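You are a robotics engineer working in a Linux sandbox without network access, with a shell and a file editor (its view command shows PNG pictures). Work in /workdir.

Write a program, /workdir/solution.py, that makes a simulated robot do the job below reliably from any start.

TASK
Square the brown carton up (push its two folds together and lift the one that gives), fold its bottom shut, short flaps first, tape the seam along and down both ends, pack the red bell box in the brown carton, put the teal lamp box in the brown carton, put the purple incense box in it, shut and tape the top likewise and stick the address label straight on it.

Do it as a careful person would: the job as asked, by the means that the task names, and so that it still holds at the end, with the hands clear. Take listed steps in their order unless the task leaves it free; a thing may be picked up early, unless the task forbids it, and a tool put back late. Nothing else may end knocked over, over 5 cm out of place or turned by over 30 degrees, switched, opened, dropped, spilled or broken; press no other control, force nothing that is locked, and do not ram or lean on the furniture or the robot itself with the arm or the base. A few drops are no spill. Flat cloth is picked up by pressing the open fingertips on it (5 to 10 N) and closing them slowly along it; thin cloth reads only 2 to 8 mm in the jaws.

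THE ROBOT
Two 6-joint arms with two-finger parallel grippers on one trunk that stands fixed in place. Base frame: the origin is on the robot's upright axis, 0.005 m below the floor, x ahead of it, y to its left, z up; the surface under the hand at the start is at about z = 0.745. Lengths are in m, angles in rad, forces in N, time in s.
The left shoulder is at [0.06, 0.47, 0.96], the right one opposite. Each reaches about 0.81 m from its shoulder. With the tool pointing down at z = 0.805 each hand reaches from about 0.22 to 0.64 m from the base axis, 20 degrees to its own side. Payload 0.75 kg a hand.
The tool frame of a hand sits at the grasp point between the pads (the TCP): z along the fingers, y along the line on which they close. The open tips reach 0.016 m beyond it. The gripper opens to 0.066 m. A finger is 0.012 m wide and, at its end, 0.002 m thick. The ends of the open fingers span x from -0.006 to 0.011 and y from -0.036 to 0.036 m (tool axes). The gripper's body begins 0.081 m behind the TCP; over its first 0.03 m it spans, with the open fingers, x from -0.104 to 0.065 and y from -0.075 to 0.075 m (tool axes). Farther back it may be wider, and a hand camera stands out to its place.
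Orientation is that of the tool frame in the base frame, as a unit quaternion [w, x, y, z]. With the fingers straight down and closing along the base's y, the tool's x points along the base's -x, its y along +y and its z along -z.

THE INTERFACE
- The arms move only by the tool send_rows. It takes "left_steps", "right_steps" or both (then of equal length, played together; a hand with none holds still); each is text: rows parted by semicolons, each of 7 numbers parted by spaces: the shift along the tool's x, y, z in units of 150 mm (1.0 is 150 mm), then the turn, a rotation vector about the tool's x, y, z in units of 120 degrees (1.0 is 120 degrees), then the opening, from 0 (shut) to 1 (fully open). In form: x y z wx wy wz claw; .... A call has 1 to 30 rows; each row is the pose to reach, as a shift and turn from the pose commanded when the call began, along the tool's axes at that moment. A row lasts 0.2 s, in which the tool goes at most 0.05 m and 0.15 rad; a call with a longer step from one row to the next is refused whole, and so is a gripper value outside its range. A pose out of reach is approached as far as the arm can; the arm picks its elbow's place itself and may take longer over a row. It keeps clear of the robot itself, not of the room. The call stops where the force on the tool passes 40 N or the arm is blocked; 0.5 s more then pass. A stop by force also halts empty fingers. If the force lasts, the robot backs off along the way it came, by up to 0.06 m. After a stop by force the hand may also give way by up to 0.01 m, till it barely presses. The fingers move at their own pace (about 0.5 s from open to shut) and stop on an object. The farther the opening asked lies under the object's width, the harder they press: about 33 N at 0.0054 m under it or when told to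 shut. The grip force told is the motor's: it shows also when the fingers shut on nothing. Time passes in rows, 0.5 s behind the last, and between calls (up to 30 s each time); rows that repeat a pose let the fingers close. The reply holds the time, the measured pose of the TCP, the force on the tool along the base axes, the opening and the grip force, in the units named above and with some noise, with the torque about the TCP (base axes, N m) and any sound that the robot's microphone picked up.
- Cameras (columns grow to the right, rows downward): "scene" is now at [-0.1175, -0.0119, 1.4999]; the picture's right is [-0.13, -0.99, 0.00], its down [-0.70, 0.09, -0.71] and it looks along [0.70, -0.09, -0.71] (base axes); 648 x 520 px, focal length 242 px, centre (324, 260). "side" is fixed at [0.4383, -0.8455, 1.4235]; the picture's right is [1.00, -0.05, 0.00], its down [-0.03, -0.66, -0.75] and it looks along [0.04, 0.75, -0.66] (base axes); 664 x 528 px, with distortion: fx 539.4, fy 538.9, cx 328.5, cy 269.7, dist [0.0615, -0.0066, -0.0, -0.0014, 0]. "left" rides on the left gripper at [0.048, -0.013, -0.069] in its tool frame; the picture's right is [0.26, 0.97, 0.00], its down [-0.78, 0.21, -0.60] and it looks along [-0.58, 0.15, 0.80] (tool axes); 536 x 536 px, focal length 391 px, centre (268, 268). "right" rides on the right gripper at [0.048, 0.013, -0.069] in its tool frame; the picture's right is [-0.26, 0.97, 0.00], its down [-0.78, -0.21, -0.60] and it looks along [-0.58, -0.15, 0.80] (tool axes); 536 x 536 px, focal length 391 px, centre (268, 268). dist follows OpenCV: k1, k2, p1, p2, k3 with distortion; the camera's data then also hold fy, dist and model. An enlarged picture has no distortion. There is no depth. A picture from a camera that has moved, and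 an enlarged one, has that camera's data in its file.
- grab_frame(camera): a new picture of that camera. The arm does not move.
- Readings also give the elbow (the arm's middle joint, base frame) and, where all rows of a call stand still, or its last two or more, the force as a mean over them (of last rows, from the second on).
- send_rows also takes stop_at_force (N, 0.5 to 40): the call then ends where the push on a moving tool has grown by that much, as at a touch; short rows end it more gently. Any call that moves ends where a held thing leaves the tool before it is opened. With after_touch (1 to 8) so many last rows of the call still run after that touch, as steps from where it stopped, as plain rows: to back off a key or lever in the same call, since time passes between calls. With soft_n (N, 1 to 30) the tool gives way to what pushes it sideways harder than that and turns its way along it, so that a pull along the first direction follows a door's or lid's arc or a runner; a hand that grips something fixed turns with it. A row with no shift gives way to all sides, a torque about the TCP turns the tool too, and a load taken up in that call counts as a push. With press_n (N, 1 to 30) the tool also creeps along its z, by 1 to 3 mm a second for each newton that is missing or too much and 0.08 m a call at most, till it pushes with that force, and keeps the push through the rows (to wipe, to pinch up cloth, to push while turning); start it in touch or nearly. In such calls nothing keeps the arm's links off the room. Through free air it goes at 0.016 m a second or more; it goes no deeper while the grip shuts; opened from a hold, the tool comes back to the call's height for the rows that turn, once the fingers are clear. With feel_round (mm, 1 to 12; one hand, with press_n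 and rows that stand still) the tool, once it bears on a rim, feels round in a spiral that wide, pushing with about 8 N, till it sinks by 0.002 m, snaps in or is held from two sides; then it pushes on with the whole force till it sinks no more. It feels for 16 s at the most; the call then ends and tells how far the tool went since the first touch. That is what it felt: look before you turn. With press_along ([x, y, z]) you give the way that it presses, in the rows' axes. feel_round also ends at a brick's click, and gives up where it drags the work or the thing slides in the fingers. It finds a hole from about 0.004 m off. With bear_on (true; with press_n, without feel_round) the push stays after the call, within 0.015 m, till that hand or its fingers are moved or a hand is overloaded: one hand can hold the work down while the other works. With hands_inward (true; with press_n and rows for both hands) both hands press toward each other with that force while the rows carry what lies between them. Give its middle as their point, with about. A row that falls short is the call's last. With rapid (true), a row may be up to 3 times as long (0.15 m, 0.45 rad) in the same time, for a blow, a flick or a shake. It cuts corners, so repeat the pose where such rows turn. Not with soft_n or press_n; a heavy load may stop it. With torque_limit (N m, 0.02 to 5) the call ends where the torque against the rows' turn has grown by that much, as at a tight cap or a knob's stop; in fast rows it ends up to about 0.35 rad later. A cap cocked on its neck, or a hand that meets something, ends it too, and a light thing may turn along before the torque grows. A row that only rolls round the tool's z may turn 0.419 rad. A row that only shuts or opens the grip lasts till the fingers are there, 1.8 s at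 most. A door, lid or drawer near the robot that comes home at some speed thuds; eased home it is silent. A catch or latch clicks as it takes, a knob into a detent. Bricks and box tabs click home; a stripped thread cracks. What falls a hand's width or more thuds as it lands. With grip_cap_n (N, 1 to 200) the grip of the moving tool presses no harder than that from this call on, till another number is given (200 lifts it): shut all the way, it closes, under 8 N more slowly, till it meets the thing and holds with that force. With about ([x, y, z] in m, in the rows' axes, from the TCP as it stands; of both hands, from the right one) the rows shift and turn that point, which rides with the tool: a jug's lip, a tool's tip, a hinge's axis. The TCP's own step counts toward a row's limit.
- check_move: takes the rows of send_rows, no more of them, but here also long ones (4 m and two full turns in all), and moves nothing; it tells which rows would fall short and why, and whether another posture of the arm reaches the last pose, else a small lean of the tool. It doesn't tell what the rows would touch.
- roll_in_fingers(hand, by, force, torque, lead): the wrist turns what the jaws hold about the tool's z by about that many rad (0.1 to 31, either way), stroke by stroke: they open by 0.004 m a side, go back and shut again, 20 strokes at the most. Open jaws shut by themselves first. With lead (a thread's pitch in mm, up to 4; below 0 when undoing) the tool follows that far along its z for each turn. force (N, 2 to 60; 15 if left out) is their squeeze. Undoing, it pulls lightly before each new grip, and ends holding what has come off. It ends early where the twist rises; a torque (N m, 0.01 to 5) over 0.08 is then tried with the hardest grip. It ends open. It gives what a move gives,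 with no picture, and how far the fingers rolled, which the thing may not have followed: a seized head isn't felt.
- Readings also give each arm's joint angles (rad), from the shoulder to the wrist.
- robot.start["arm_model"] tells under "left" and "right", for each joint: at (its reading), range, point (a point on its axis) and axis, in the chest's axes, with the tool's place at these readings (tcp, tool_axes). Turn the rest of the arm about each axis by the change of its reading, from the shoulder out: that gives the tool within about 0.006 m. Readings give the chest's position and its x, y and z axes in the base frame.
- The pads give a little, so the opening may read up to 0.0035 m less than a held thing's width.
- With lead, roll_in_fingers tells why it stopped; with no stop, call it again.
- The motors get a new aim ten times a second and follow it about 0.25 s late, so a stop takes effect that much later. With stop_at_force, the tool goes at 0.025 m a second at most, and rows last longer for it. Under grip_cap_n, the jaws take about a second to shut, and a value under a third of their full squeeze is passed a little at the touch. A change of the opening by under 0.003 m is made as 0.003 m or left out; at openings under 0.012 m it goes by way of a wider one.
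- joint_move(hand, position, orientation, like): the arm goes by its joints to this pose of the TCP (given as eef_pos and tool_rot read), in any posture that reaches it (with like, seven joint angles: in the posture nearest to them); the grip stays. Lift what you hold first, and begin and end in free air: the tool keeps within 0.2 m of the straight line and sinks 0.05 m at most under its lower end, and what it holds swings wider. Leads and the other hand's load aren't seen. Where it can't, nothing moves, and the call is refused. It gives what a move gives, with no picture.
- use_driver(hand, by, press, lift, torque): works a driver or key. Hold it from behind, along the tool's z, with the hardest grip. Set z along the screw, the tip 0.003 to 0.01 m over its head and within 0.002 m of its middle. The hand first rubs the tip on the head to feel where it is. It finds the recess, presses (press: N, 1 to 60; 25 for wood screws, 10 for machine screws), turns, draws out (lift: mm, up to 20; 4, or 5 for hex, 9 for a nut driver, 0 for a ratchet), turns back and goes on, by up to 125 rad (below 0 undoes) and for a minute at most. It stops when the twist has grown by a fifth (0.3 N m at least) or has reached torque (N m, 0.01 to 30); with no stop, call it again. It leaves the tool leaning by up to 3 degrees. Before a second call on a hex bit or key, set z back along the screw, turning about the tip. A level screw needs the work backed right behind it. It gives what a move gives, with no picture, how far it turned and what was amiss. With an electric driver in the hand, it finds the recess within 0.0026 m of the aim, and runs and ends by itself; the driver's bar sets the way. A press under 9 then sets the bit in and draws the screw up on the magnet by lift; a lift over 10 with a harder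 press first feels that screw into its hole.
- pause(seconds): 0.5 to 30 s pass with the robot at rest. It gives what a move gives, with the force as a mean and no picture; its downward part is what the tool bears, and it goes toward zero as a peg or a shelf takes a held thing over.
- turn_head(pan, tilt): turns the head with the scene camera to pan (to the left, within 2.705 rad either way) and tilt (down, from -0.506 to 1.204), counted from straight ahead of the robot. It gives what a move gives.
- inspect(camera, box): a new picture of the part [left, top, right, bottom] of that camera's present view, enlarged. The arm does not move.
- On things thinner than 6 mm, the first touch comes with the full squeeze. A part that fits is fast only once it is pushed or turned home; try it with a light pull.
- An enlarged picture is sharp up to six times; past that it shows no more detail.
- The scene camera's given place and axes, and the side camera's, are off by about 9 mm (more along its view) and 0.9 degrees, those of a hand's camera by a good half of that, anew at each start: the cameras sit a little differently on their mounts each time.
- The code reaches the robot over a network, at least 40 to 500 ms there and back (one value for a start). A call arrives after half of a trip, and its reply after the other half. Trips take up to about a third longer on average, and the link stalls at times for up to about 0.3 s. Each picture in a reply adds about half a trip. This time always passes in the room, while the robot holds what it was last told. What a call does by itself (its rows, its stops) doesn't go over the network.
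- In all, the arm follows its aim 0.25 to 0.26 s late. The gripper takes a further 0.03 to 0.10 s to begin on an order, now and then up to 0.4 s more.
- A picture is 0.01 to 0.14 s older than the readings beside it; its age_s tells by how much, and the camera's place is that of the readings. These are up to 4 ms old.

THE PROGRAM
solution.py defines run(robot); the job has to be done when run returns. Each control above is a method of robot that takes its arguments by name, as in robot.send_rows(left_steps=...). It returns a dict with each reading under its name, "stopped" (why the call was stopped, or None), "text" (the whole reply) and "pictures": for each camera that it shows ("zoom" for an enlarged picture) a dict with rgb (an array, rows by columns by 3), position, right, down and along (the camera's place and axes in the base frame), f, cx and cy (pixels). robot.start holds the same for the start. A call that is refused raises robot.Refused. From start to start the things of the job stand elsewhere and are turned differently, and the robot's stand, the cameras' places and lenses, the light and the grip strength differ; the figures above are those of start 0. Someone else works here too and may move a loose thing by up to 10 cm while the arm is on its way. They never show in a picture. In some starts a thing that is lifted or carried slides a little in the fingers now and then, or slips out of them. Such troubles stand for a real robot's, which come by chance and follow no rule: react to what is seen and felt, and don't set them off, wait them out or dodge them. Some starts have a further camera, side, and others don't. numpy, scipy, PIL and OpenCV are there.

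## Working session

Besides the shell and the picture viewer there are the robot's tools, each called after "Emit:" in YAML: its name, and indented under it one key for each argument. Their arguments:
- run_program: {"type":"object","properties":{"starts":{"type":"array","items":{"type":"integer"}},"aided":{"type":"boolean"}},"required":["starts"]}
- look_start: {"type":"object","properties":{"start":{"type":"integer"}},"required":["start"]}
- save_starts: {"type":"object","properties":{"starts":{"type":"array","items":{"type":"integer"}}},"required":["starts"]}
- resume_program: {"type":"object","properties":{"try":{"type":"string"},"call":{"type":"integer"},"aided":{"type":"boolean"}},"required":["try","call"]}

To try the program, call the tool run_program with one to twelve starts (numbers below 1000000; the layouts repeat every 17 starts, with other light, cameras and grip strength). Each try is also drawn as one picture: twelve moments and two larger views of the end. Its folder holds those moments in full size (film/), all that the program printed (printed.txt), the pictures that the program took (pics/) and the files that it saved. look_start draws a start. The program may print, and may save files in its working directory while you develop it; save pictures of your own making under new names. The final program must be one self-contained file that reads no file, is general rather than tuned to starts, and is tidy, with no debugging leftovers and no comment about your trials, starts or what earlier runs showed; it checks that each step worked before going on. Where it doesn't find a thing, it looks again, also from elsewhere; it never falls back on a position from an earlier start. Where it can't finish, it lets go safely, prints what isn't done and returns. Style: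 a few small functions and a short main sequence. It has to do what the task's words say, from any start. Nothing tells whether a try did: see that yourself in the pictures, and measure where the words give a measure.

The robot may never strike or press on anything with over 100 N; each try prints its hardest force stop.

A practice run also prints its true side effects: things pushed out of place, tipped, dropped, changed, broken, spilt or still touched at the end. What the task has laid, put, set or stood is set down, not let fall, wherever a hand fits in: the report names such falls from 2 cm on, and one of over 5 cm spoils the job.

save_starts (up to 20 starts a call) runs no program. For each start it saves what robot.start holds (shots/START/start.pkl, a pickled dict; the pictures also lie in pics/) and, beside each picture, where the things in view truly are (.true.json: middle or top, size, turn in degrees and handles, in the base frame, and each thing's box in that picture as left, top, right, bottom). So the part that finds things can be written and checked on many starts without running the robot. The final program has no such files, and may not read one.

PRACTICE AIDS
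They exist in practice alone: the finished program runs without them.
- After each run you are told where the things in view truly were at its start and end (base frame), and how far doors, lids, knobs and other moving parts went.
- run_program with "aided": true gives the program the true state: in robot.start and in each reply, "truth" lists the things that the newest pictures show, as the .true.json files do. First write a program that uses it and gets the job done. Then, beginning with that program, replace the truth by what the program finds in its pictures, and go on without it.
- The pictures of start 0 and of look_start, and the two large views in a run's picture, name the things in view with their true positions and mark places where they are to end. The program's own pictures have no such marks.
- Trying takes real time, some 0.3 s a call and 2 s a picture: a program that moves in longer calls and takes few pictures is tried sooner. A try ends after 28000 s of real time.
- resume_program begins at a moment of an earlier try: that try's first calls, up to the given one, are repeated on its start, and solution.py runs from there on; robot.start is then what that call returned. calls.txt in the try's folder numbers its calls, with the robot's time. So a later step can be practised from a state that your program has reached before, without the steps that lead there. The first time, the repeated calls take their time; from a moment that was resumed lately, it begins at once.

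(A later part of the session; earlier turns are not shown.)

```bash
cd /workdir && sed -n 260,686p dev/stages.py
```

```text
    find_order(body, body.board)
    body.spot = body.choose(work_at, (spot for spot in spots(body, 2 * HALF + CARD / 2) if has_room(body, spot.shifted(ASIDE, 0))))
    body.best(turn_by, [body.board.shifted(u, v, 0, yaw) for v, u, yaw in itertools.product((0, -0.04, 0.04), (0.32, 0.28), (10, 0, 20))])


# ---------------------------------------------------------------- flaps

def fold_short(body, top):
    """Push both short flaps down against each other. The left hand stays on its flap."""
    ways = {}
    for arm in body.arms:
        inward = arm.side * top.u
        ways[arm] = [tips(top.at(-arm.side * END, 0, -0.004) + rot(arm.side * top.v, angle) @ (radius * Z - gap * inward),
                          aimed(inward, pitch), 1, SLOW)
                     for angle, radius, gap, pitch in [(0, 0.075, 0.03, 40), (0, 0.068, 0.004, 40), (20, 0.068, 0.004, 45),
                                                       (45, 0.066, 0.004, 50), (70, 0.062, 0.004, 55), (98, 0.052, 0.004, 60)]]
        body.enter(arm, ways[arm])
    body.move(ways)
    body.wait(5)
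    aside = tips(top.at(-0.077, -0.04, -0.008), aimed(top.u, 47), 0, SLOW, -4 * Z)
    body.go(body.left, body.left.goal.moved(0.045 * Z - 0.02 * top.u, SLOW), aside.moved(0.045 * Z - 0.018 * top.u, STEADY), aside)
    body.go(body.right, body.right.goal.moved(0.05 * Z + 0.02 * top.u, STEADY))


def overbend(body, top):
    """Squeeze the right short flap against its wall, so that it springs back no farther than level."""
    arm, astride = body.right, tips(top.at(0.1125, 0.035, -0.039), rot(top.u, 20) @ frame(-Z, -top.u), 0.8, SLOW)
    body.go(arm, astride.moved(0.1 * Z), astride)
    body.open(arm, 0.36)
    body.wait(10)
    body.go(arm, astride.moved(0.09 * Z, SLOW), astride.moved(0.13 * Z + 0.08 * top.u))


def fold_long(body, top, arm, pitch, angle):
    """Pinch the near (left hand) or far (right hand) long flap by its end and fold it."""
    def on_flap(angle, grip, out=0.099):
        fold = rot(-arm.side * top.u, angle)
        return tips(top.at(-arm.side * out, -arm.side * SIDE) + fold @ (0.06 * Z), fold @ aimed(arm.side * top.u, pitch), grip, SLOW)

    ways = [on_flap(0, 0.5, 0.15), on_flap(0, 0.5), *[on_flap(part, 0) for part in np.linspace(0, angle, 5)]]
    body.enter(arm, ways)
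    body.go(arm, *ways)
    body.check(arm.width > 0.0012, "a long flap is not in the hand")
    return on_flap


def askew(arm, wrist):
    """A place's u, turned out of line with the forearm if need be, since a straight wrist cannot be steered."""
    bend = np.degrees(np.cross(unit((wrist.p - arm.shoulder) * [1, 1, 0]), wrist.u)[2])
    return rot(Z, np.copysign(max(0, 9 - abs(bend)), bend)) @ wrist.u


def hold_shut(body):
    """The open left hand comes down with one finger on each long flap, and again if it has shifted the carton."""
    def shape(top, near, far):
        return carton_shape(top, body.angle, (near, None, far, None), body.lower)

    for _ in range(4):
        top, *folds = body.find("standing carton", shape, body.top, 0.03, 9, [(40, 46), (33, 46), (52, 52), (90, 90)])
        body.top, body.work = top, shape(top, *folds)
        ways = [tips(top.at(-0.065, v, height), aimed(askew(body.left, top.shifted(-0.26, 0)), pitch), 1, pace, -force * Z) for v, height, pitch, pace, force in
                [(-0.004, 0.08, 30, SLOW, 0), (-0.002, 0.04, 30, 0.003, 5), (0, 0.006, 24, 0.002, 10)]]
        body.enter(body.left, ways)
        body.go(body.left, *ways)
        if body.left.lag[2] < 0.004:
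            return find_standing(body, top, FOLDED)
        body.go(body.left, ways[0])
    raise Failed("the flaps do not lie flat")


def fold_flaps(body):
    """Fold the short flaps. Then crease the long ones in turn, each hand steadying the carton for the other, and hold them shut."""
    left, right = body.arms
    fold_short(body, body.top)
    overbend(body, body.top)
    top = find_standing(body, body.top, (0, None, 0, None))
    on_far = body.best(lambda body, pitch: fold_long(body, top, body.right, pitch, 80), (34, 28, 40, 45))
    body.work = carton_shape(top, 90, (0, 90, 80, 90), body.lower)
    body.go(left, left.goal.moved(0.04 * Z - 0.06 * top.u, STEADY))
    on_near = fold_long(body, top, left, 20, 36)
    body.together([(on_near(36, 0), on_far(45, 0)), (on_near(73, 0), on_far(45, 0))])
    body.wait(15)
    body.together([(on_near(43, 0), on_far(47, 0)), (on_near(43, 0.4, 0.15), on_far(47, 0.4, 0.16))])
    hold_shut(body)


# ---------------------------------------------------------------- tape

WALL, TWISTS = END + ROLLER_RADIUS, (0, 6, -6, 12, -12)
GUN_BALLS = np.array([[-0.045, 0, 0, 0.02], [0.02, 0, 0, 0.02], [0.17, -0.015, 0, 0.034], [0.21, -0.02, 0, 0.034]]
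                     + [[*ROLL + 0.022 * rot(Z, angle) @ X, 0.032] for angle in range(0, 360, 60)])


def carry(arm, gun):
    """Note how the gun sits in the tool's axes."""
    arm.gun, arm.weight = gun, 4.0
    arm.load = np.column_stack([gun.p + GUN_BALLS[:, :3] @ gun.R.T, GUN_BALLS[:, 3]])


def held_gun(droop):
    R = rot(Y, -droop) @ np.diag([1.0, -1, -1])
    return Place(np.array([0.003, 0, 0.013]) - R @ [0.038, 0, -0.013], R)


def slid(arm):
    """How far the gun has slid forward in the jaws."""
    return 0.038 - (np.array([0.003, 0, 0.013]) - arm.gun.p) @ arm.gun.u


def on_handle(gun, twist, grip):
    return tips(gun.at(0.038, 0, -0.018), rot(Z, twist) @ aimed(-gun.u, 90), grip, SLOW)


def lift_gun(body):
    def lift(body, gun, twist):
        arm, grasp = body.right, on_handle(gun, twist, 0.8)
        body.enter(arm, [grasp.moved(0.06 * Z), grasp])
        body.forget("gun", "roll")
        body.go(arm, grasp, grasp._replace(grip=0))
        carry(arm, held_gun(0))
        body.go(arm, arm.goal.moved(0.06 * Z, SLOW), arm.goal.moved(0.2 * Z, STEADY))
        carry(arm, held_gun(25))

    def hover(gun):
        body.blocks.update(gun_blocks(gun))
        twist = body.choose(lambda double, twist: lift(double, gun, twist), TWISTS)
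        body.enter(body.right, [on_handle(gun, twist, 0.8).moved(height * Z) for height in (0.06, 0)])
        return twist

    (gun,), twist = approach(partial(find_gun, body), [body.gun], hover)
    if norm(gun.p - body.gun.p) > 0.03:
        body.gun = gun
    lift(body, gun, twist)


def show_gun(body, pitch=-22):
    body.enter(body.right, [tips(np.r_[body.top.at(0.25, 0)[:2], 1.15], aimed(body.top.v, pitch), 0)])


def take_gun(body):
    """Take the gun by its handle and let it swing in a light grip till it hangs nose down."""
    arm = body.right
    body.insist(arm, lift_gun)
    show_gun(body, -33)
    for squeeze in (26, 20, 15, 12, 9.5, 200):
        body.send({arm: [arm.aim] * 4}, grip_cap_n=squeeze)
    carry(arm, held_gun(-14))


def find_held_gun(body):
    arm = body.right
    show_gun(body)
    body.check(arm.width > 0.012, "the tape gun is not in the hand")
    side, = body.find("tape gun in the hand", lambda side: gun_shape(side.turned(X, -90)), (arm.pose @ arm.gun).turned(X, 90), 0.02, 20)
    carry(arm, side.turned(X, -90).within(arm.pose))
    arm.held = arm.width / JAWS


def rolling(body, tilt, u, height, swing, pace, push=(0, 0)):
    """The roller in the seam's plane, with the gun's nose swung toward the carton's right end."""
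    top, gun = body.top, body.right.gun
    R = rot(top.u, -tilt) @ rot(top.v, -swing) @ frame(-top.v, top.u) @ gun.R.T
    return Way(top.at(u, 0, height + CARD / 2) - R @ gun.at(*ROLLER), R, 0, pace, push[0] * top.u + push[1] * Z)


def roll(body, *rows, tilt=0):
    """Lead the roller, and count how often tape is heard to come off the roll."""
    before = body.heard.count("rip")
    body.go(body.right, *[rolling(body, tilt, *row) for row in rows])
    return body.heard.count("rip") - before if body.robot else np.inf


def tape_right_half(body, tilt):
    """Press the roller on the right end till the tape takes, which may shift the carton, and roll up and on to the middle."""
    swing = -66 if body.lower == SHUT else -72
    roll(body, (0.22, 0.04, -20, FAST), (WALL + 0.02, -0.04, swing, STEADY), (WALL + 0.002, -0.04, swing, SLOW), tilt=tilt)
    for force in (7, 10, 14):
        roll(body, (WALL, -0.04, swing, SLOW, (-force, 0)), tilt=tilt)
        if body.heard:
            break
    roll(body, (WALL, -0.002, -73, 0.0025, (-force - 1, 0)), tilt=tilt)
    body.top = body.top.shifted(min(0, (body.right.pose @ body.right.gun).shifted(*ROLLER).within(body.top).p[0] - WALL), 0)
    roll(body, (WALL, 0.012, -73, 0.0025, (-4, 0)), (WALL + 0.005, 0.036, -60, SLOW), tilt=tilt)
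    rips = len(body.heard) + roll(body, (0.11, 0.026, -8, STEADY))
    return rips >= 2 and roll(body, *[(u, ROLLER_RADIUS, -8, 0.0025, (0, -9)) for u in (0.11, 0)]) >= 4


def on_left_end(arm, bite, depth):
    """The roller's row on the left end. It makes up for the gun's twist, which shows in how far it pries the jaws apart."""
    twist = np.clip((arm.width - arm.held * JAWS) / 0.0145, 0, 0.25)
    return bite - WALL, 0.17 * twist - depth - 0.15 * bite, 67 + np.degrees(twist) + 150 * bite, 0.002


def tape_left_end(body, stance):
    """The left hand presses on the far flap while the roller bites into the left end till the tape takes, and goes down."""
    (tilt, u, yaw, pitch), top = stance, body.top
    press = tips(top.at(u, 0.066, 0.004), aimed(rot(Z, -yaw) @ top.u, pitch) @ rot(Z, -30), 0, SLOW, -17 * Z)
    above = press.moved(0.03 * Z + 0.01 * (top.v - top.u))
    roll(body, (-END, 0.024, 0, SLOW))
    roll(body, (-WALL, 0.026, 35, STEADY), (-WALL - 0.008, 0.008, 56, STEADY), tilt=tilt)
    body.enter(body.left, [above, press])
    body.go(body.left, press)
    bite = 0.003
    for depth in (0.007, 0.036):
        whole, bite = "snap" not in body.heard, bite + 0.002
        while bite < 0.05 and not roll(body, on_left_end(body.right, bite, depth), tilt=tilt):
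            bite += 0.003
    roll(body, on_left_end(body.right, -0.004, depth), tilt=tilt)
    body.go(body.left, above)
    body.park(body.left)
    return whole and bite < 0.05


def tear_off(body):
    """The stretched arm cannot lift the gun: its wrist tears the tape and swings the weight inward, before shoulder and elbow follow."""
    arm, turns = body.right, [(0, 0, 0, 0), (30, 0, 0, 0), (30, -45, 0, -1), (10, -45, -28, -2), (0, -30, -27, 20)]
    tilt, yaw, *joints = np.radians(np.vstack([np.linspace(a, b, 13) for a, b in zip(turns, turns[1:])])).T
    wrist = arm.chain(arm.target + np.transpose(joints) @ np.eye(6)[1:3])[4]
    R = turn(np.outer(yaw, Z)) @ turn(np.outer(tilt, body.top.u)) @ arm.goal.R
    body.turn_joints(arm, np.clip(arm.angles(wrist + HAND * R[..., 2], R, arm.target), LOWEST + 0.07, HIGHEST - 0.07))
    roll(body, (0.1, 0.13, 0, STEADY))


def tape_left_half(body):
    body.go(body.left, body.left.goal.moved(0.04 * Z - 0.03 * body.top.u))
    body.park(body.left)
    rips = roll(body, (-0.106, ROLLER_RADIUS, -8, 0.0025, (0, -9)))
    ended = body.best(tape_left_end, itertools.product((0, -6, 6, -12, 12), (-0.07, -0.085), (35, 43, 27), (38, 30)))
    tear_off(body)
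    return rips >= 4 and ended


def lay_tape(body):
    """Lay one unbroken strip up the right end, along the seam and down the left end, while the left hand holds the flaps."""
    for _ in range(5):
        find_held_gun(body)
        if abs(slid(body.right)) > 0.012:
            for step in (return_gun, take_gun, find_held_gun):
                step(body)
        find_standing(body, body.top, FOLDED)
        body.heard = []
        if body.best(tape_right_half, (0, 4, 8, 12), 0.002) and tape_left_half(body):
            return
        body.together([[arm.goal.moved(0.06 * Z, STEADY) for arm in body.arms]])
        show_gun(body)
        hold_shut(body)
    raise Failed("the tape does not take")


def lower_gun(body, twist):
    arm, grasp = body.right, on_handle(body.gun.shifted(0.005 - slid(body.right), 0), twist, 0)
    hanging = arm.load
    carry(arm, held_gun(25))
    arm.load = np.vstack([hanging, arm.load])
    body.enter(arm, [grasp.moved(0.2 * Z), grasp])
    arm.load = np.zeros((0, 4))
    body.go(arm, grasp.moved(0.08 * Z, STEADY), grasp.moved(0.003 * Z, SLOW))
    arm.weight = 0.0
    body.go(arm, grasp._replace(grip=0.8).moved(0.1 * Z, STEADY))


def return_gun(body):
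    body.best(lower_gun, TWISTS)
    body.blocks.update(gun_blocks(*find_gun(body, body.gun)))
    find_standing(body, body.top, FOLDED)


def seal(body):
    for step in (fold_flaps, take_gun, lay_tape, return_gun):
        step(body)


# ---------------------------------------------------------------- packing

ASIDE = 0.13


def pick(body, arm, item, guess, grasps, further):
    """Take an item by the best of some grasps (rise, quarter turn, twist, pitch) and go on through further waypoints."""
    def plan(found, grasp):
        (place, height), (rise, quarter, twist, pitch) = found, grasp
        length, width, _ = 2 * item_shape(item, *found)[0][2]
        bite = Place(np.array([(0.025 - length / 2) * bool(twist), 0, 0.85 * height - 0.011 + rise]), np.eye(3))
        held = place.turned(Z, quarter * (length == width)) @ bite
        way = tips(held.p, rot(Z, twist) @ aimed(arm.side * held.u, pitch), min(1, (width + 0.014 + twist / 2500) / JAWS), SLOW)
        return [way.moved(0.05 * Z), way, *further(way._replace(grip=0), bite, pitch, height)]

    def follow(body, ways):
        body.enter(getattr(body, arm.name), ways)
        body.go(getattr(body, arm.name), *ways)

    def hover(*found):
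        grasp = body.choose(lambda double, grasp: follow(double, plan(found, grasp)), grasps)
        body.enter(arm, plan(found, grasp))
        return grasp

    find = partial(find_item, body, item)
    found, grasp = approach(find, find(guess), hover)
    ways = plan(found, grasp)
    body.go(arm, *ways[:2])
    body.open(arm, 0, 12)
    for carrying in ([], [way for way in ways if not way.grip]):
        body.go(arm, *carrying)
        if body.robot and arm.width < 0.03:
            grasps.remove(grasp)
            raise Failed(f"the {item.name} is not in the hand")
    body.go(arm, *[way for way in ways[2:] if way.grip])


def pass_on(body, item, guess, grasps):
    """The left hand brings an item from the board to where the right hand reaches it."""
    def further(grasp, bite, pitch, _):
        down = tips((relay @ bite).p, aimed(relay.u, pitch), 0, SLOW)
        return [grasp.moved(0.09 * Z, STEADY), down.moved(0.1 * Z, STEADY), down, down._replace(grip=1).moved(0.06 * Z, STEADY)]

    relay = relay_place(body)
    pick(body, body.left, item, guess, grasps, further)
    body.park(body.left)


def put_in(body, item):
    """The right hand sets an item down in the carton, leaning so that the item comes to stand near a long wall."""
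    top = body.top

    def further(grasp, bite, pitch, height):
        R = rot(top.u, item.lean) @ aimed(-top.u, pitch)
        down = tips(top.at(item.slot, 0.104 * R[:, 2] @ top.v + 0.004 * np.sign(item.lean), bite.p[2] + 0.017 - 2 * HALF), R, 0, SLOW)
        free = down._replace(grip=min(1, (2 * item_shape(item, top, height)[0][2][1] + 0.009) / JAWS))
        return [grasp.moved(0.21 * Z, STEADY), down.moved(0.2 * Z, STEADY), down.moved(0.04 * Z, STEADY), down,
                free.moved(0.05 * Z, SLOW), free.moved(0.17 * Z, STEADY)]

    pick(body, body.right, item, relay_place(body), [(0, 0, 0, pitch) for pitch in (66, 70, 62)], further)
    body.park(body.right)


def relay_place(body):
    return body.top.shifted(-0.235, 0, body.board.p[2] - body.top.p[2])


def push_home(body):
    """Push the carton by its right end to the spot where both hands can work on it."""
    ways = [tips(top.at(END + gap, 0, -0.014), aimed(rot(Z, body.angle - 90) @ -top.u, 38), 1, SLOW)
            for top, gap in [(body.top, 0.02), (body.top, 0.005), (body.spot, 0.001), (body.spot, 0.04)]]
    body.enter(body.right, ways)
    body.go(body.right, *ways)
    find_standing(body, body.spot, OPEN)


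def pack(body):
    for item in ITEMS:
        middle, axes, half = body.blocks.pop(item)
        grasps = list(itertools.product((0, 0.007), (0, 90), (0, 15, 28, 38), (60, 68, 50, 42, 35)))
        body.insist(body.left, pass_on, item, Place(middle - half[2] * Z, axes), grasps)
        body.insist(body.right, put_in, item)
        find_standing(body, body.top, OPEN)
    push_home(body)


# ---------------------------------------------------------------- label

def on_label(point, direction, pitch, grip=0):
    return tips(point, aimed(direction, pitch) @ rot(Z, 90), grip, SLOW)


def peel_label(body, flap):
    """The left hand peels the label off the feeder by its free end and lays its other end on a flap."""
    label, = body.find("address label", feeder_shape, body.board.shifted(*LABEL), 0.05, 15)
    grasp, held = (on_label(label.at(0, -0.044), label.v, 50, grip) for grip in (0.4, 0))
    ways = [grasp.moved(0.04 * (Z - label.v)), grasp.moved(-0.025 * label.v, SLOW), grasp]
    ways += [held.moved(up * Z + ahead * label.v, 0.004) for up, ahead in [(0.02, 0), (0.05, 0.01), (0.08, 0.025), (0.15, 0.05)]]
    ways += [on_label(flap.at(u, 0, height), flap.u, 40) for u, height in [(-0.015, 0.13), (-0.015, 0.08), (-0.037, 0.045), (-0.05, 0.022)]]
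    body.enter(body.left, ways)
    body.go(body.left, *ways)


def dab_label(body, flap):
    """The right hand dabs the label down from its far end on, and the left lets go half way."""
    left, right = body.arms
    dabs = [tips(flap.at(u, 0), aimed(-flap.u, 60), 0.5, SLOW, -8 * Z) for u in np.linspace(0.048, -0.048, 7)]
    ways = [way for dab in dabs for way in (dab.moved(0.015 * Z, STEADY), dab, dab.moved(0.015 * Z, STEADY))]
    body.enter(right, [ways[0].moved(0.04 * Z), *ways])
    body.go(right, *ways[:8])
    body.open(left, 0.15)
    body.go(left, left.goal.moved(-0.03 * flap.u, 0.004), left.goal.moved(0.06 * (Z - flap.u)))
    body.park(left)
    body.go(right, *ways[8:], ways[-1].moved(0.05 * Z))
    body.park(right)


def stick_label(body):
    """Stick the label along the near flap, beside the seam."""
    flap = body.top.shifted(0, -SIDE / 2, 0.002)
    for _ in range(3):
        body.insist(body.left, peel_label, flap)
        dab_label(body, flap)
        if body.sees(label_shape, flap.turned(Z, 90), 0.03, 5):
            return
        body.check(body.sees(label_shape, body.board.shifted(*LABEL), 0.03, 15), "the label does not lie straight on its flap")
    raise Failed("the label stays on its feeder")


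# ---------------------------------------------------------------- the job

JOB = [("find the things", survey), ("open the carton", square), ("square it up", set_square), ("shut and tape its bottom", seal),
       ("turn it over", turn_upright), ("pack the three boxes", pack), ("shut and tape its top", seal), ("stick the label on", stick_label)]


def let_go(body):
    """Put back what the hands hold and draw them clear."""
    with suppress(Failed, body.robot.Refused):
        if body.right.weight:
            body.best(lower_gun, TWISTS)
    for arm in body.arms:
        with suppress(Failed, body.robot.Refused):
            body.withdraw(arm)


def run(robot):
    body = Worker(robot)
    for done, (_, step) in enumerate(JOB):
        try:
            step(body)
        except (Failed, robot.Refused) as trouble:
            let_go(body)
            print(f"Stopped: {trouble}. Not done: {', '.join(name for name, _ in JOB[done:])}.")
            return
    print("The carton is packed, taped and labelled.")
```

```bash
cd /workdir && ls runs/103_start61 runs/103_start61/film; ls runs/103_start61/p | tr '\n' ' '; cat mont.py
```

```text
runs/103_start61:
calls.txt
film
film.png
log.txt
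p
pics
printed.txt
replies.pkl
solution.py
state_0_6_t3.2.pkl
state_10_440_t1430.7.pkl
state_11_464_t1483.4.pkl
state_12_510_t1621.7.pkl
state_13_521_t1647.1.pkl
state_14_547_t1732.7.pkl
state_1_89_t359.0.pkl
state_2_122_t466.7.pkl
state_3_155_t564.7.pkl
state_4_204_t713.7.pkl
state_5_225_t762.3.pkl
state_6_267_t890.2.pkl
state_7_276_t914.0.pkl
state_8_305_t1040.0.pkl
state_9_393_t1284.9.pkl
trace.txt

runs/103_start61/film:
00_0s.png
01_46s.png
02_139s.png
03_191s.png
04_288s.png
05_416s.png
06_589s.png
07_817s.png
08_1121s.png
09_1315s.png
10_1544s.png
11_1733s.png
011.png 012.png 013.png 084.png 085.png 086.png 087.png 088.png 097.png 104.png 121.png 123.png 136.png 154.png 176.png 197.png 203.png 209.png 228.png 229.png 274.png 275.png 277.png 278.png 279.png 280.png 292.png 304.png 306.png 310.png 319.png 323.png 332.png 333.png 336.png 345.png 349.png 359.png 360.png 364.png 373.png 377.png 386.png 392.png 412.png 433.png 439.png 445.png 448.png 467.png 468.png 519.png 520.png 522.png 546.png import sys
from PIL import Image, ImageDraw
def mont(files,out,cols=3,w=None):
    ims=[Image.open(f).convert('RGB') for f in files]
    if w: ims=[i.resize((w,int(i.size[1]*w/i.size[0])),Image.LANCZOS) for i in ims]
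    W=max(i.size[0] for i in ims);H=max(i.size[1] for i in ims)
    rows=(len(ims)+cols-1)//cols
    M=Image.new('RGB',(W*min(cols,len(ims)),H*rows))
    d=ImageDraw.Draw(M)
    for k,i in enumerate(ims):
        M.paste(i,((k%cols)*W,(k//cols)*H)); d.text(((k%cols)*W+3,(k//cols)*H+3),files[k].split('/')[-1],fill=(255,255,0))
    M.save(out)
if __name__=='__main__':
    cols=int(sys.argv[1]); w=int(sys.argv[2]) or None
    import os; os.path.exists("/workdir/pics/m.png") and os.remove("/workdir/pics/m.png")
    mont(sys.argv[3:],'/workdir/pics/m.png',cols,w)
```

```bash
cd /workdir && cat dev/rec.py dev/plan.py
```

```text
"""Record / replay robot replies, stage-wise resume (practice only)."""
import pickle,os,time,copy,traceback,glob,sys
import numpy as np
from stages import *
import sight,stages,core
Arm.taken=None
np.set_printoptions(precision=4, suppress=True, linewidth=200)
def log(*a):
    with open('log.txt','a') as f: print(*a,file=f)
class Rec:
    def __init__(s,robot,n=0):
        s.robot,s.start,s.Refused,s.n,s.truth=robot,robot.start,robot.Refused,n,{}; s.f=open('replies.pkl','wb'); s.keep('start',{},s.start)
    def keep(s,name,k,r):
        if s.f: pickle.dump((name,k,r),s.f); s.f.flush()
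        s.time=r.get('time_s',getattr(s,'time',0))
        for t in r.get('truth') or []: s.truth[t['name']]=dict(t,n=s.n)
    time=0
    def __getattr__(s,name):
        if name.startswith('_'): raise AttributeError(name)
        def f(**k):
            try: r=getattr(s.robot,name)(**k)
            except s.Refused as e: log(f'[{s.n}] REFUSED',name,e); raise
            s.n+=1; s.keep(name,k,r)
            extra=[l for l in r['text'].split('\n') if not l.startswith(('left_','right_','chest','head pan','time_s','left joints allow','right joints allow','taken','stops so far','stopped in')) and 'of its own' not in l]
            if extra and all('heard: rip' in x and 'snap' not in x for x in extra) and not r['stopped']: extra=[]
            if extra or r['stopped']: log(f'[{s.n}] {where()}:',r['stopped'] or '',*extra)
            if 'left_eef_pos' in r:
                with open('trace.txt','a') as g: print(s.n,round(s.time),where(),*[f"| {a[0]} F{np.round(r[a+'_wrist_force']).astype(int)} w{r[a+'_width']*1000:.0f}" for a in ('left','right')],s.parts(),file=g)
            return r
        return f
    def parts(s):
        c=s.truth.get('brown carton')
        return (f"{c['centre']} y{c['yaw']} t{c['tilt']} " if c and c['n']==s.n else '')+' '.join(''.join(w[0] for w in k.split()[2:])+f"={t['now']:.0f}" for k,t in sorted(s.truth.items()) if 'now' in t and t['n']==s.n and abs(t['now'])>1.5 and k[13:] not in('back wall','right wall'))
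def where():
    return '/'.join(f'{x.name}:{x.lineno}' for x in [x for x in traceback.extract_stack() if 'stages' in x.filename and x.name[0]!='<'][-1:])
class Tape:
    Refused=KeyError
    def __init__(s,run):
        s.all=[]; f=open(f'/workdir/runs/{run}/replies.pkl','rb')
        try:
            while 1: s.all.append(pickle.load(f))
        except EOFError: pass
        s.start=s.all[0][2]; s.i=0
    def __getattr__(s,name):
        if name.startswith('_'): raise AttributeError(name)
        def f(**k):
            pic=lambda n:n in('inspect','grab_frame')
            if pic(name):
                s.i+=1
                while not pic(s.all[s.i][0]): s.i+=1
                return s.all[s.i][2]
            while s.i+1<len(s.all) and not pic(s.all[s.i+1][0]): s.i+=1
            return next(r for n,_,r in s.all[s.i::-1] if not pic(n))
        return f
def az(P): return np.degrees(np.arctan2(P.R[1,0],P.R[0,0]))
def draw(view,blocks,hiders,name,edges=None):
    im=np.ascontiguousarray(view.rgb[...,::-1]); o,sp,n=outline(view,blocks,hiders)
    for p in view.pixels(on_blocks(blocks,o,sp)): cv2.circle(im,tuple((p*16).astype(int).tolist()),10,(255,0,0),-1,cv2.LINE_AA,4)
    os.makedirs(os.path.dirname(name),exist_ok=True); cv2.imwrite(name,im)
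def instrument(R):
    rf,fd,ch=Worker.fit,Worker.find,Body.choose; last={}
    def refine(b,view,shape,*a,**k):
        out=rf(b,view,shape,*a,**k); last['s']=last.get('s',[])+[round(float(out[1]),2)]
        if len(a)>3 or k: draw(view,shape(*out[0]),[],f'p/{R.n:03d}.png')
        return out
    def find(b,name,shape,guess,*a,**k):
        if not b.robot: return fd(b,name,shape,guess,*a,**k)
        last['s']=[]
        try: out=fd(b,name,shape,guess,*a,**k)
        except Failed: log(f'[{R.n}] NOT FOUND',name,last['s']); raise
        P=out[0]; d=P.within(guess); t=R.truth.get({'tape gun':'red tape gun','tape gun in the hand':'red tape gun'}.get(name,'brown carton' if 'carton' in name else name)); err=''
        if t and t['n']>=R.n-2:
            G=getattr(b,'gauge',BASE); c=G.at(*np.ravel(t.get('handles') or t['centre'])); e=P.p-c
            if 'standing' in name:
                far=WIDE*rot(Z,out[1] if len(out)<3 else b.angle)@X+[0,CARD/2,0]; e=min((P.at(*s*far[:2],-HALF)-c for s in(1,-1)),key=norm)
            err=f"err{(e*1000).round().astype(int)[:3 if 'hand' in name or 'standing' in name else 2]} {(az(P)-az(G)-t['yaw']+45)%90-45:.0f}"
        log(f'[{R.n}] {name}',last['s'],f'moved{(d.p*1000).round().astype(int)[:2]} {az(d):.0f}',*[round(float(x),3 if x<1 else 1) for x in out[1:]],err,R.parts().split(' t')[-1] if 'carton' in name else '')
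        return out
    def choose(b,step,options,*a):
        t=time.process_time(); o=ch(b,step,options,*a)
        if b.robot:
            P=o if isinstance(o,Place) else None
            log('   chose',getattr(step,'func',step).__name__,(P.within(b.board).p[:2].round(2),round(az(P.within(b.board))),'az',round(az(P))) if P else [x for x in o if not isinstance(x,Place)] if isinstance(o,tuple) else o,'room',round(1000*b.rehearse(step,o)),f'cpu {time.process_time()-t:.0f}')
        return o
    def calibrate(b,mat):
        M=sight.calibrate(b,mat); c=R.truth.get('brown carton')
        if c:
            w=R.truth.get('brown carton right wall'); d=np.subtract(w['centre'],c['centre']) if w else rot(Z,c['yaw'])@X
            b.gauge=M@BASE.within(Place(np.r_[c['centre'][:2],M.p[2]],rot(Z,np.degrees(np.arctan2(d[1],d[0]))))); log('   gauge',((M.p-c['centre']+.00175*Z)*1000).round(1),round(az(b.gauge),2),(1000*b.left.stand).round(),(1000*b.right.stand).round())
        return M
    rl=stages.roll
    def roll(b,*rows,**k):
        n=rl(b,*rows,**k)
        if b.robot and (n or len(rows[-1])>4 or rows[-1][3]==.002): log(f'[{R.n}] rips',n,gun_truth(b,R))
        return n
    stages.roll=roll
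    al=Body.allow
    def allow(b,arm,p,Rr,q):
        if b.robot and arm.room(p,Rr,q)<0.0:
            r=arm.reach(p,Rr); m=q-arm.offsets; j=np.minimum(m-LOWEST,HIGHEST-m).min(0)
            d={'far':FARTHEST-.01*arm.weight-r.max(),'near':r.min()-NEAREST,f'q{j.argmin()}':0.1*j.min()-0.003,'jerk':0.1*(0.9-np.abs(np.diff(q,axis=0,prepend=q[:1])).max())}
            log('   TIGHT',where(),arm.name,*[f'{k} {1000*v:.0f}' for k,v in d.items() if v<0])
        al(b,arm,p,Rr,q)
    Body.allow=allow
    Worker.fit,Worker.find,Body.choose,stages.calibrate=refine,find,choose,calibrate
STEPS=['survey','square','set_square','fold_flaps','take_gun','lay_tape','return_gun','turn_upright','pack','fold_flaps','take_gun','lay_tape','return_gun','stick_label']
def state_file(robot):
    t=robot.start.get('time_s',1e9); s=os.getcwd().split('_')[-1]
    if t<1: return None
    return min(sorted(glob.glob(f'/workdir/runs/*_{s}/state_*_t*.pkl'))[::-1],key=lambda f:abs(float(f[:-4].split('_t')[-1])-t))
def drive(robot,last=99):
    resume=state_file(robot)
    if resume: log('resume',resume[14:],robot.start.get('time_s'))
    if resume:
        k,n,state=pickle.load(open(resume,'rb')); R=Rec(robot,n); instrument(R)
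        b=Worker.__new__(Worker); b.angle=2; b.__dict__.update(state); b.robot=R; b.blocks.update(gun_blocks(b.gun) if 'gun' in b.blocks and 'roll' not in b.blocks else {})
    else: k=0; R=Rec(robot); instrument(R); b=Worker(R)
    for i in range(k,min(last+1,len(STEPS))):
        pickle.dump((i,R.n,{a:v for a,v in b.__dict__.items() if a!='robot'}),open(f'state_{i}_{R.n}_t{R.time:.1f}.pkl','wb'))
        log(f'== {i} {STEPS[i]} call {R.n} t={R.time:.0f}')
        try: getattr(stages,STEPS[i])(b)
        except Exception as e:
            log('FAILED',repr(e),' < '.join(f'{x.name}:{x.lineno}' for x in traceback.extract_tb(e.__traceback__)[::-1] if 'rec.py' not in x.filename),R.parts()); break
        b.wait(0.5)
    else: pickle.dump((i+1,R.n,{a:v for a,v in b.__dict__.items() if a!='robot'}),open(f'state_{i+1}_{R.n}_t{R.time:.1f}.pkl','wb')); log(f'== end call {R.n} t={R.time:.0f}')
    return b
def restore(robot):
    k,n,state=pickle.load(open(state_file(robot),'rb')); R=Rec(robot,n); instrument(R)
    b=Worker.__new__(Worker); b.__dict__.update(state); b.robot=R; return b,R
def gun_truth(b,R):
    """true roller place/swing in the carton's axes, and what the arm believes"""
    t=R.truth['red tape gun']; G,top=b.gauge,b.top; h=(G.at(*t['handles'][0])-top.p)@top.R; d=(G.at(*t['centre'])-top.p)@top.R-h; a=np.arctan2(d[0],-d[2])-np.arctan2(17,93.5)
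    q=h+.234*np.array([np.sin(a),0,-np.cos(a)])-.033*np.array([np.cos(a),0,np.sin(a)]); q[1]+=2.5*(d[1]-.0005)
    P=(b.right.pose@b.right.gun); g=P.shifted(*ROLLER).within(top); f=lambda x:','.join(str(round(1000*y)) for y in x)
    return f"fk {f(g.p)} {np.degrees(np.arctan2(g.u[0],-g.u[2])):.0f} true {f(q)} {np.degrees(a):.0f} dh {f(h-P.within(top).p)} F{f(b.right.force/1000)}"
def at(robot,run,k,n):
    """worker with the state of step k, the arms as they are now"""
    _,_,st=pickle.load(open(glob.glob(f'/workdir/runs/{run}/state_{k}_*')[0],'rb')); R=Rec(robot,n); instrument(R)
    b=Worker.__new__(Worker); b.__dict__.update(st); b.robot=R
    for a in b.arms: a.read(robot.start); a.grip=min(1,a.width/JAWS); a.halt(); b.settle(a)
    return b,R
"""Offline rehearsal on the 17 layouts (practice only)."""
import sys,time,traceback,json,glob; sys.path.insert(0,'/workdir/dev')
from rec import *
def truth(s):
    T={}
    for f in glob.glob(f'/workdir/shots/{s}/pics/*.true.json'):
        d=json.load(open(f)); d=d if isinstance(d,list) else d.get('things',d)
        for t in d: T[t['name']]=t
    return T
def world(s):
    T=truth(s); o=T.get('red bell box') or T['teal lamp box']; R=rot(Z,o['yaw'])
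    B=Place(np.array(o['centre'])-R@[-0.05 if 'red' in o['name'] else 0.05,0.044,o['size'][2]/2+0.012],R)
    b=Worker.__new__(Worker); Body.__init__(b,type('R',(),dict(start=pickle.load(open(f'/workdir/shots/{s}/start.pkl','rb'))))); b.robot=None
    c=T['brown carton']; b.mat=Place(np.r_[c['centre'][:2],B.p[2]],rot(Z,c['yaw'])); b.board=B; b.lower=OPEN; b.angle=2; g=T.get('red tape gun')
    b.gun=Place(np.ravel(g['handles']),rot(Z,g['yaw'])) if g else B.shifted(b.mat.within(B).p[0]+.445,-.12,.041,90)
    b.blocks.update(table=B.block((-0.5, -0.2, -0.5), (1, 0.6, -0.011)), board=board_shape(B)[0],feeder=B.block((-0.06, -0.155, 0), (0.06, -0.011, 0.087)),beyond=B.block((0.1, 0.36, 0), (0.7, 0.6, 0.35)),**gun_blocks(b.gun))
    for it,c in zip(ITEMS,[(-.05,.044),(.05,.044),(0,.129)]): b.blocks[it],=item_shape(it,B.shifted(*c,BOARD),it.size[2])
    b.seen=bool(g); return b
def saved(run,k):
    _,n,st=pickle.load(open(glob.glob(f'/workdir/runs/{run}/state_{k}_*')[0],'rb')); b=Worker.__new__(Worker); b.angle=2; b.__dict__.update(st); b.robot=None; b.blocks.update(gun_blocks(b.gun) if 'gun' in b.blocks else {}); return b
REC={}
def allow(s,arm,p,R,q):
    tag=where()+arm.name[0]
    r=norm(p-HAND*R[...,2]-arm.shoulder); m=q-arm.offsets; j=np.minimum(m-LOWEST,HIGHEST-m).min(0)
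    d={'far':(FARTHEST-.01*arm.weight-r.max())/(1+.5*arm.weight),'near':r.min()-NEAREST,f'q{j.argmin()}':0.1*j.min()-0.003,'jerk':0.1*(0.9-np.abs(np.diff(q,axis=0,prepend=q[:1])).max())}
    bl=arm.balls(q)
    for n,b in s.blocks.items(): d[n if type(n) is str else n.name[:4]]=clearance(bl[0][:,4:],bl[1][4:],[b]).min()
    o=s.other(arm); c,rr=o.balls(o.target[None])
    d['arm']=(norm(bl[0][:,4:,None]-c[0])-bl[1][4:,None]-rr).min()
    for k,v in d.items():
        if v<0.03: s.rec={**s.rec,tag+' '+k:min(s.rec.get(tag+' '+k,1),v)}
    s.room=min(s.room,min(d.values()))
def choose(self,step,options,ample=0):
    best,widest=None,-9
    for o in options:
        room=self.rehearse(step,o)
        if room>widest: best,widest=o,room
        if widest>.012: break
    return best
def where():
    f=sys._getframe()
    while f and not('stages' in f.f_code.co_filename and f.f_code.co_name[0]!='<' and f.f_code.co_name not in('approach','pick')): f=f.f_back
    return f'{f.f_code.co_name}:{f.f_lineno}' if f else ''

def diag(b,job,cands,top=1,name=None):
    t=time.time(); rooms=[]
    for c in cands:
        rooms.append(b.rehearse(job,c))
        if rooms[-1]>.012: break
    t=time.time()-t; old=Body.allow,Body.choose; Body.allow,Body.choose=allow,choose; out=[]; b.rec={}
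    for c in [cands[i] for i in np.argsort(rooms)[::-1][:top]] if max(rooms)>-.003 else cands[:40]:
        P=c[0] if type(c) is tuple and isinstance(c[0],Place) else c
        tag=f'{P.within(b.board).p[:2].round(3)} az{az(P):.0f} {c[1:] if P is not c else ""}' if isinstance(P,Place) else str(c)
        ds=[]; b.rehearse(lambda d,c:(ds.append(d),job(d,c)),c); r=sorted((round(1000*v),k) for k,v in ds[0].rec.items()) or [(30,'')]; out.append((r[0][0],tag,r))
    out.sort(reverse=True); Body.allow,Body.choose=old
    for o in out[:top]: print('  ',job.__name__ if name is None else name,f'{sum(r>0 for r in rooms)}/{len(rooms)} {t:.0f}s',o[1],'; '.join(f'{k} {v}' for v,k in o[2][:3] if v<max(6,o[0]+1)))
```

```bash
cd /workdir && python3 mont.py 4 400 $(for s in 51 52 53 54 55 56 58 59 60 61 62; do ls runs/103_start$s/p/*.png | tail -1; done) runs/103_start61/p/520.png
```

```text
(no output)
```

View /workdir/pics/m.png

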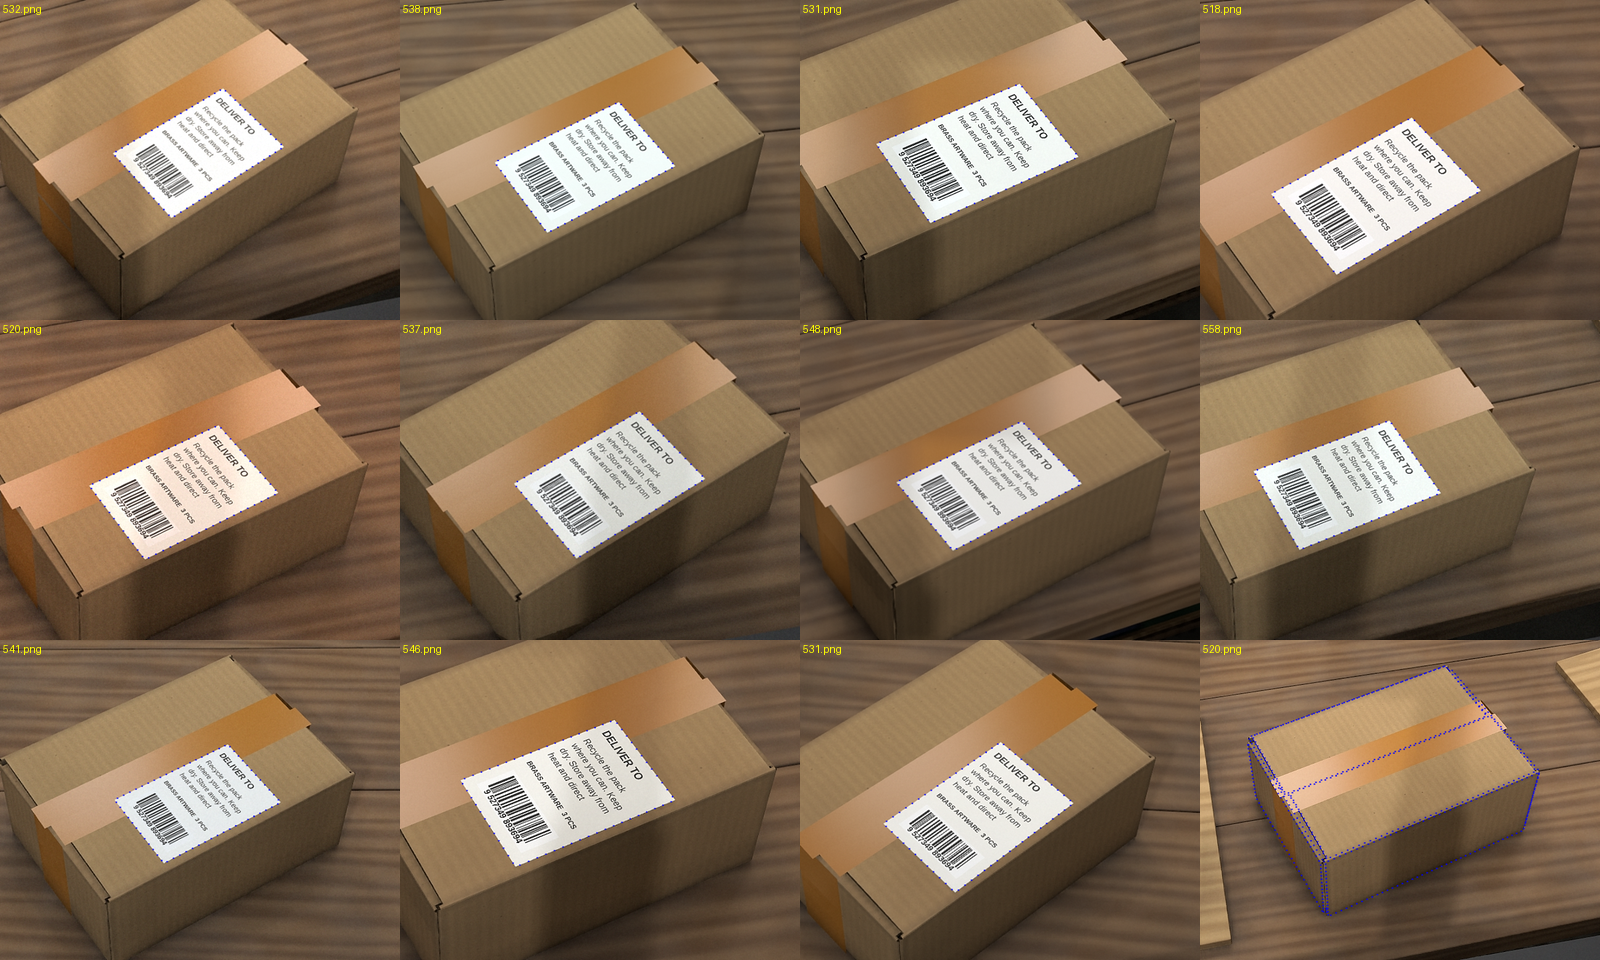

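```bash
cd /workdir && grep -n "" runs/103_start57/log.txt | sed -n '/== 9 fold_flaps/,$p' | cut -c1-220 | head -70
```

```text
91:== 9 fold_flaps call 429 t=1384
92:[442] overbend:288: stopped in row 1 (right hand): the held thing left the tool; the commanded pose is now the measured one
93:[448] standing carton [0.81] moved[-1 -1] -0 91.3 err[-1  0  0] 0 90 bbf=90 fbf=90 lbf=90 ltf=100 lw=88 rtf=91
94:   chose <lambda> 40 room 15 cpu 0
95:[470] standing carton [0.85] moved[1 0] -0 40.9 44.6 err[-1 -1  0] 0 90 bbf=90 btf=40 ftf=44 lbf=90 ltf=88 lw=88 rtf=91
96:[477] standing carton [0.8] moved[-2 22] -8 40.2 47.2 err[ 0 -1  0] -0 90 bbf=90 btf=40 fbf=90 ftf=47 lbf=90 ltf=88 lw=88 rtf=91
97:[482] standing carton [0.74] moved[-1  0] 0 91.7 err[-1  0  0] -0 90 bbf=90 btf=90 fbf=90 ftf=90 lbf=90 ltf=90 lw=88 rtf=91
98:== 10 take_gun call 483 t=1540
99:   chose <lambda> 6 room 19 cpu 0
100:[488] tape gun [0.89] moved[  6 -11] 6 err[0 0] -0 
101:   chose <lambda> 0 room 20 cpu 0
102:[491] tape gun [0.87] moved[0 0] 0 err[0 0] -0 
103:== 11 lay_tape call 507 t=1590
104:[511] tape gun in the hand [0.61, 0.53] moved[4 4] 2 err[0 0 0] 3 
105:[512] standing carton [0.76] moved[0 0] 0 91.6 err[0 0 0] -0 90 bbf=90 btf=90 fbf=90 ftf=90 lbf=90 ltf=90 lw=88 rtf=91
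106:   chose tape_right_half 0 room 10 cpu 0
107:[514] rips 1 fk 137,2,-38 -65 true 139,3,-41 -63 dh 0,1,1 F7,-6,-3
108:[515] rips 1 fk 135,1,-8 -70 true 138,-4,-18 -67 dh 0,2,2 F9,-4,-19
109:[519] rips 7 fk -3,0,15 -9 true -2,-4,15 -9 dh 1,3,1 F-3,-8,8
110:[524] rips 5 fk -109,-1,14 -10 true -110,-6,15 -10 dh 2,3,1 F-3,-10,9
111:   chose tape_left_end [-6, -0.07, 35, 38] room 0 cpu 0
112:[533] rips 0 fk -136,-1,-8 65 true -136,-12,-10 64 dh 1,5,1 F-5,-19,2
113:[534] rips 0 fk -134,-1,-9 66 true -136,-13,-14 64 dh 1,5,2 F5,25,-15
114:[535] rips 0 fk -134,-1,-9 67 true -136,-14,-13 65 dh 1,5,2 F1,16,-12
115:[536] rips 1 fk -133,-1,-7 67 true -135,-14,-13 65 dh 2,5,2 F3,25,-14
116:[537] rips 2 fk -131,-2,-32 68 true -136,-15,-42 64 dh 2,5,3 F-6,-14,5
117:   TIGHT roll:428 right far -4
118:[538] rips 0 fk -141,1,-23 68 true -146,-12,-32 65 dh 2,5,3 F-4,-22,3
119:[543] tear_off:479: stopped in row 30 (right hand): the force on the tool passed its limit at 40 N (the readings are from after the stop); the commanded pose is now the measured one heard: snap
120:[545] tear_off:479: stopped (right hand): the force on the tool passed its limit at 40 N (the readings are from after the stop); the commanded pose is now the measured one stopped (right hand): the force on the tool 
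121:[546] tear_off:479: stopped in row 4 (right hand): the force on the tool passed its limit at 40 N (the readings are from after the stop); the commanded pose is now the measured one
122:[548] tear_off:479: stopped (right hand): the force on the tool passed its limit at 40 N (the readings are from after the stop); the commanded pose is now the measured one stopped (right hand): the force on the tool 
123:[549] tear_off:479: stopped in row 3 (right hand): the force on the tool passed its limit at 40 N (the readings are from after the stop); the commanded pose is now the measured one
124:[551] tear_off:479: stopped (right hand): the force on the tool passed its limit at 40 N (the readings are from after the stop); the commanded pose is now the measured one stopped (right hand): the force on the tool 
125:[552] tear_off:479: stopped in row 3 (right hand): the force on the tool passed its limit at 40 N (the readings are from after the stop); the commanded pose is now the measured one
126:FAILED Failed('a hand was stopped on its way') check:288 < recover:482 < send:474 < turn_joints:398 < tear_off:479 < tape_left_half:488 < lay_tape:501 [0.51, -0.093, 0.795] y-73.0 t90 btf=90 ftf=90 lbf=90 ltf=90 lw=8
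```

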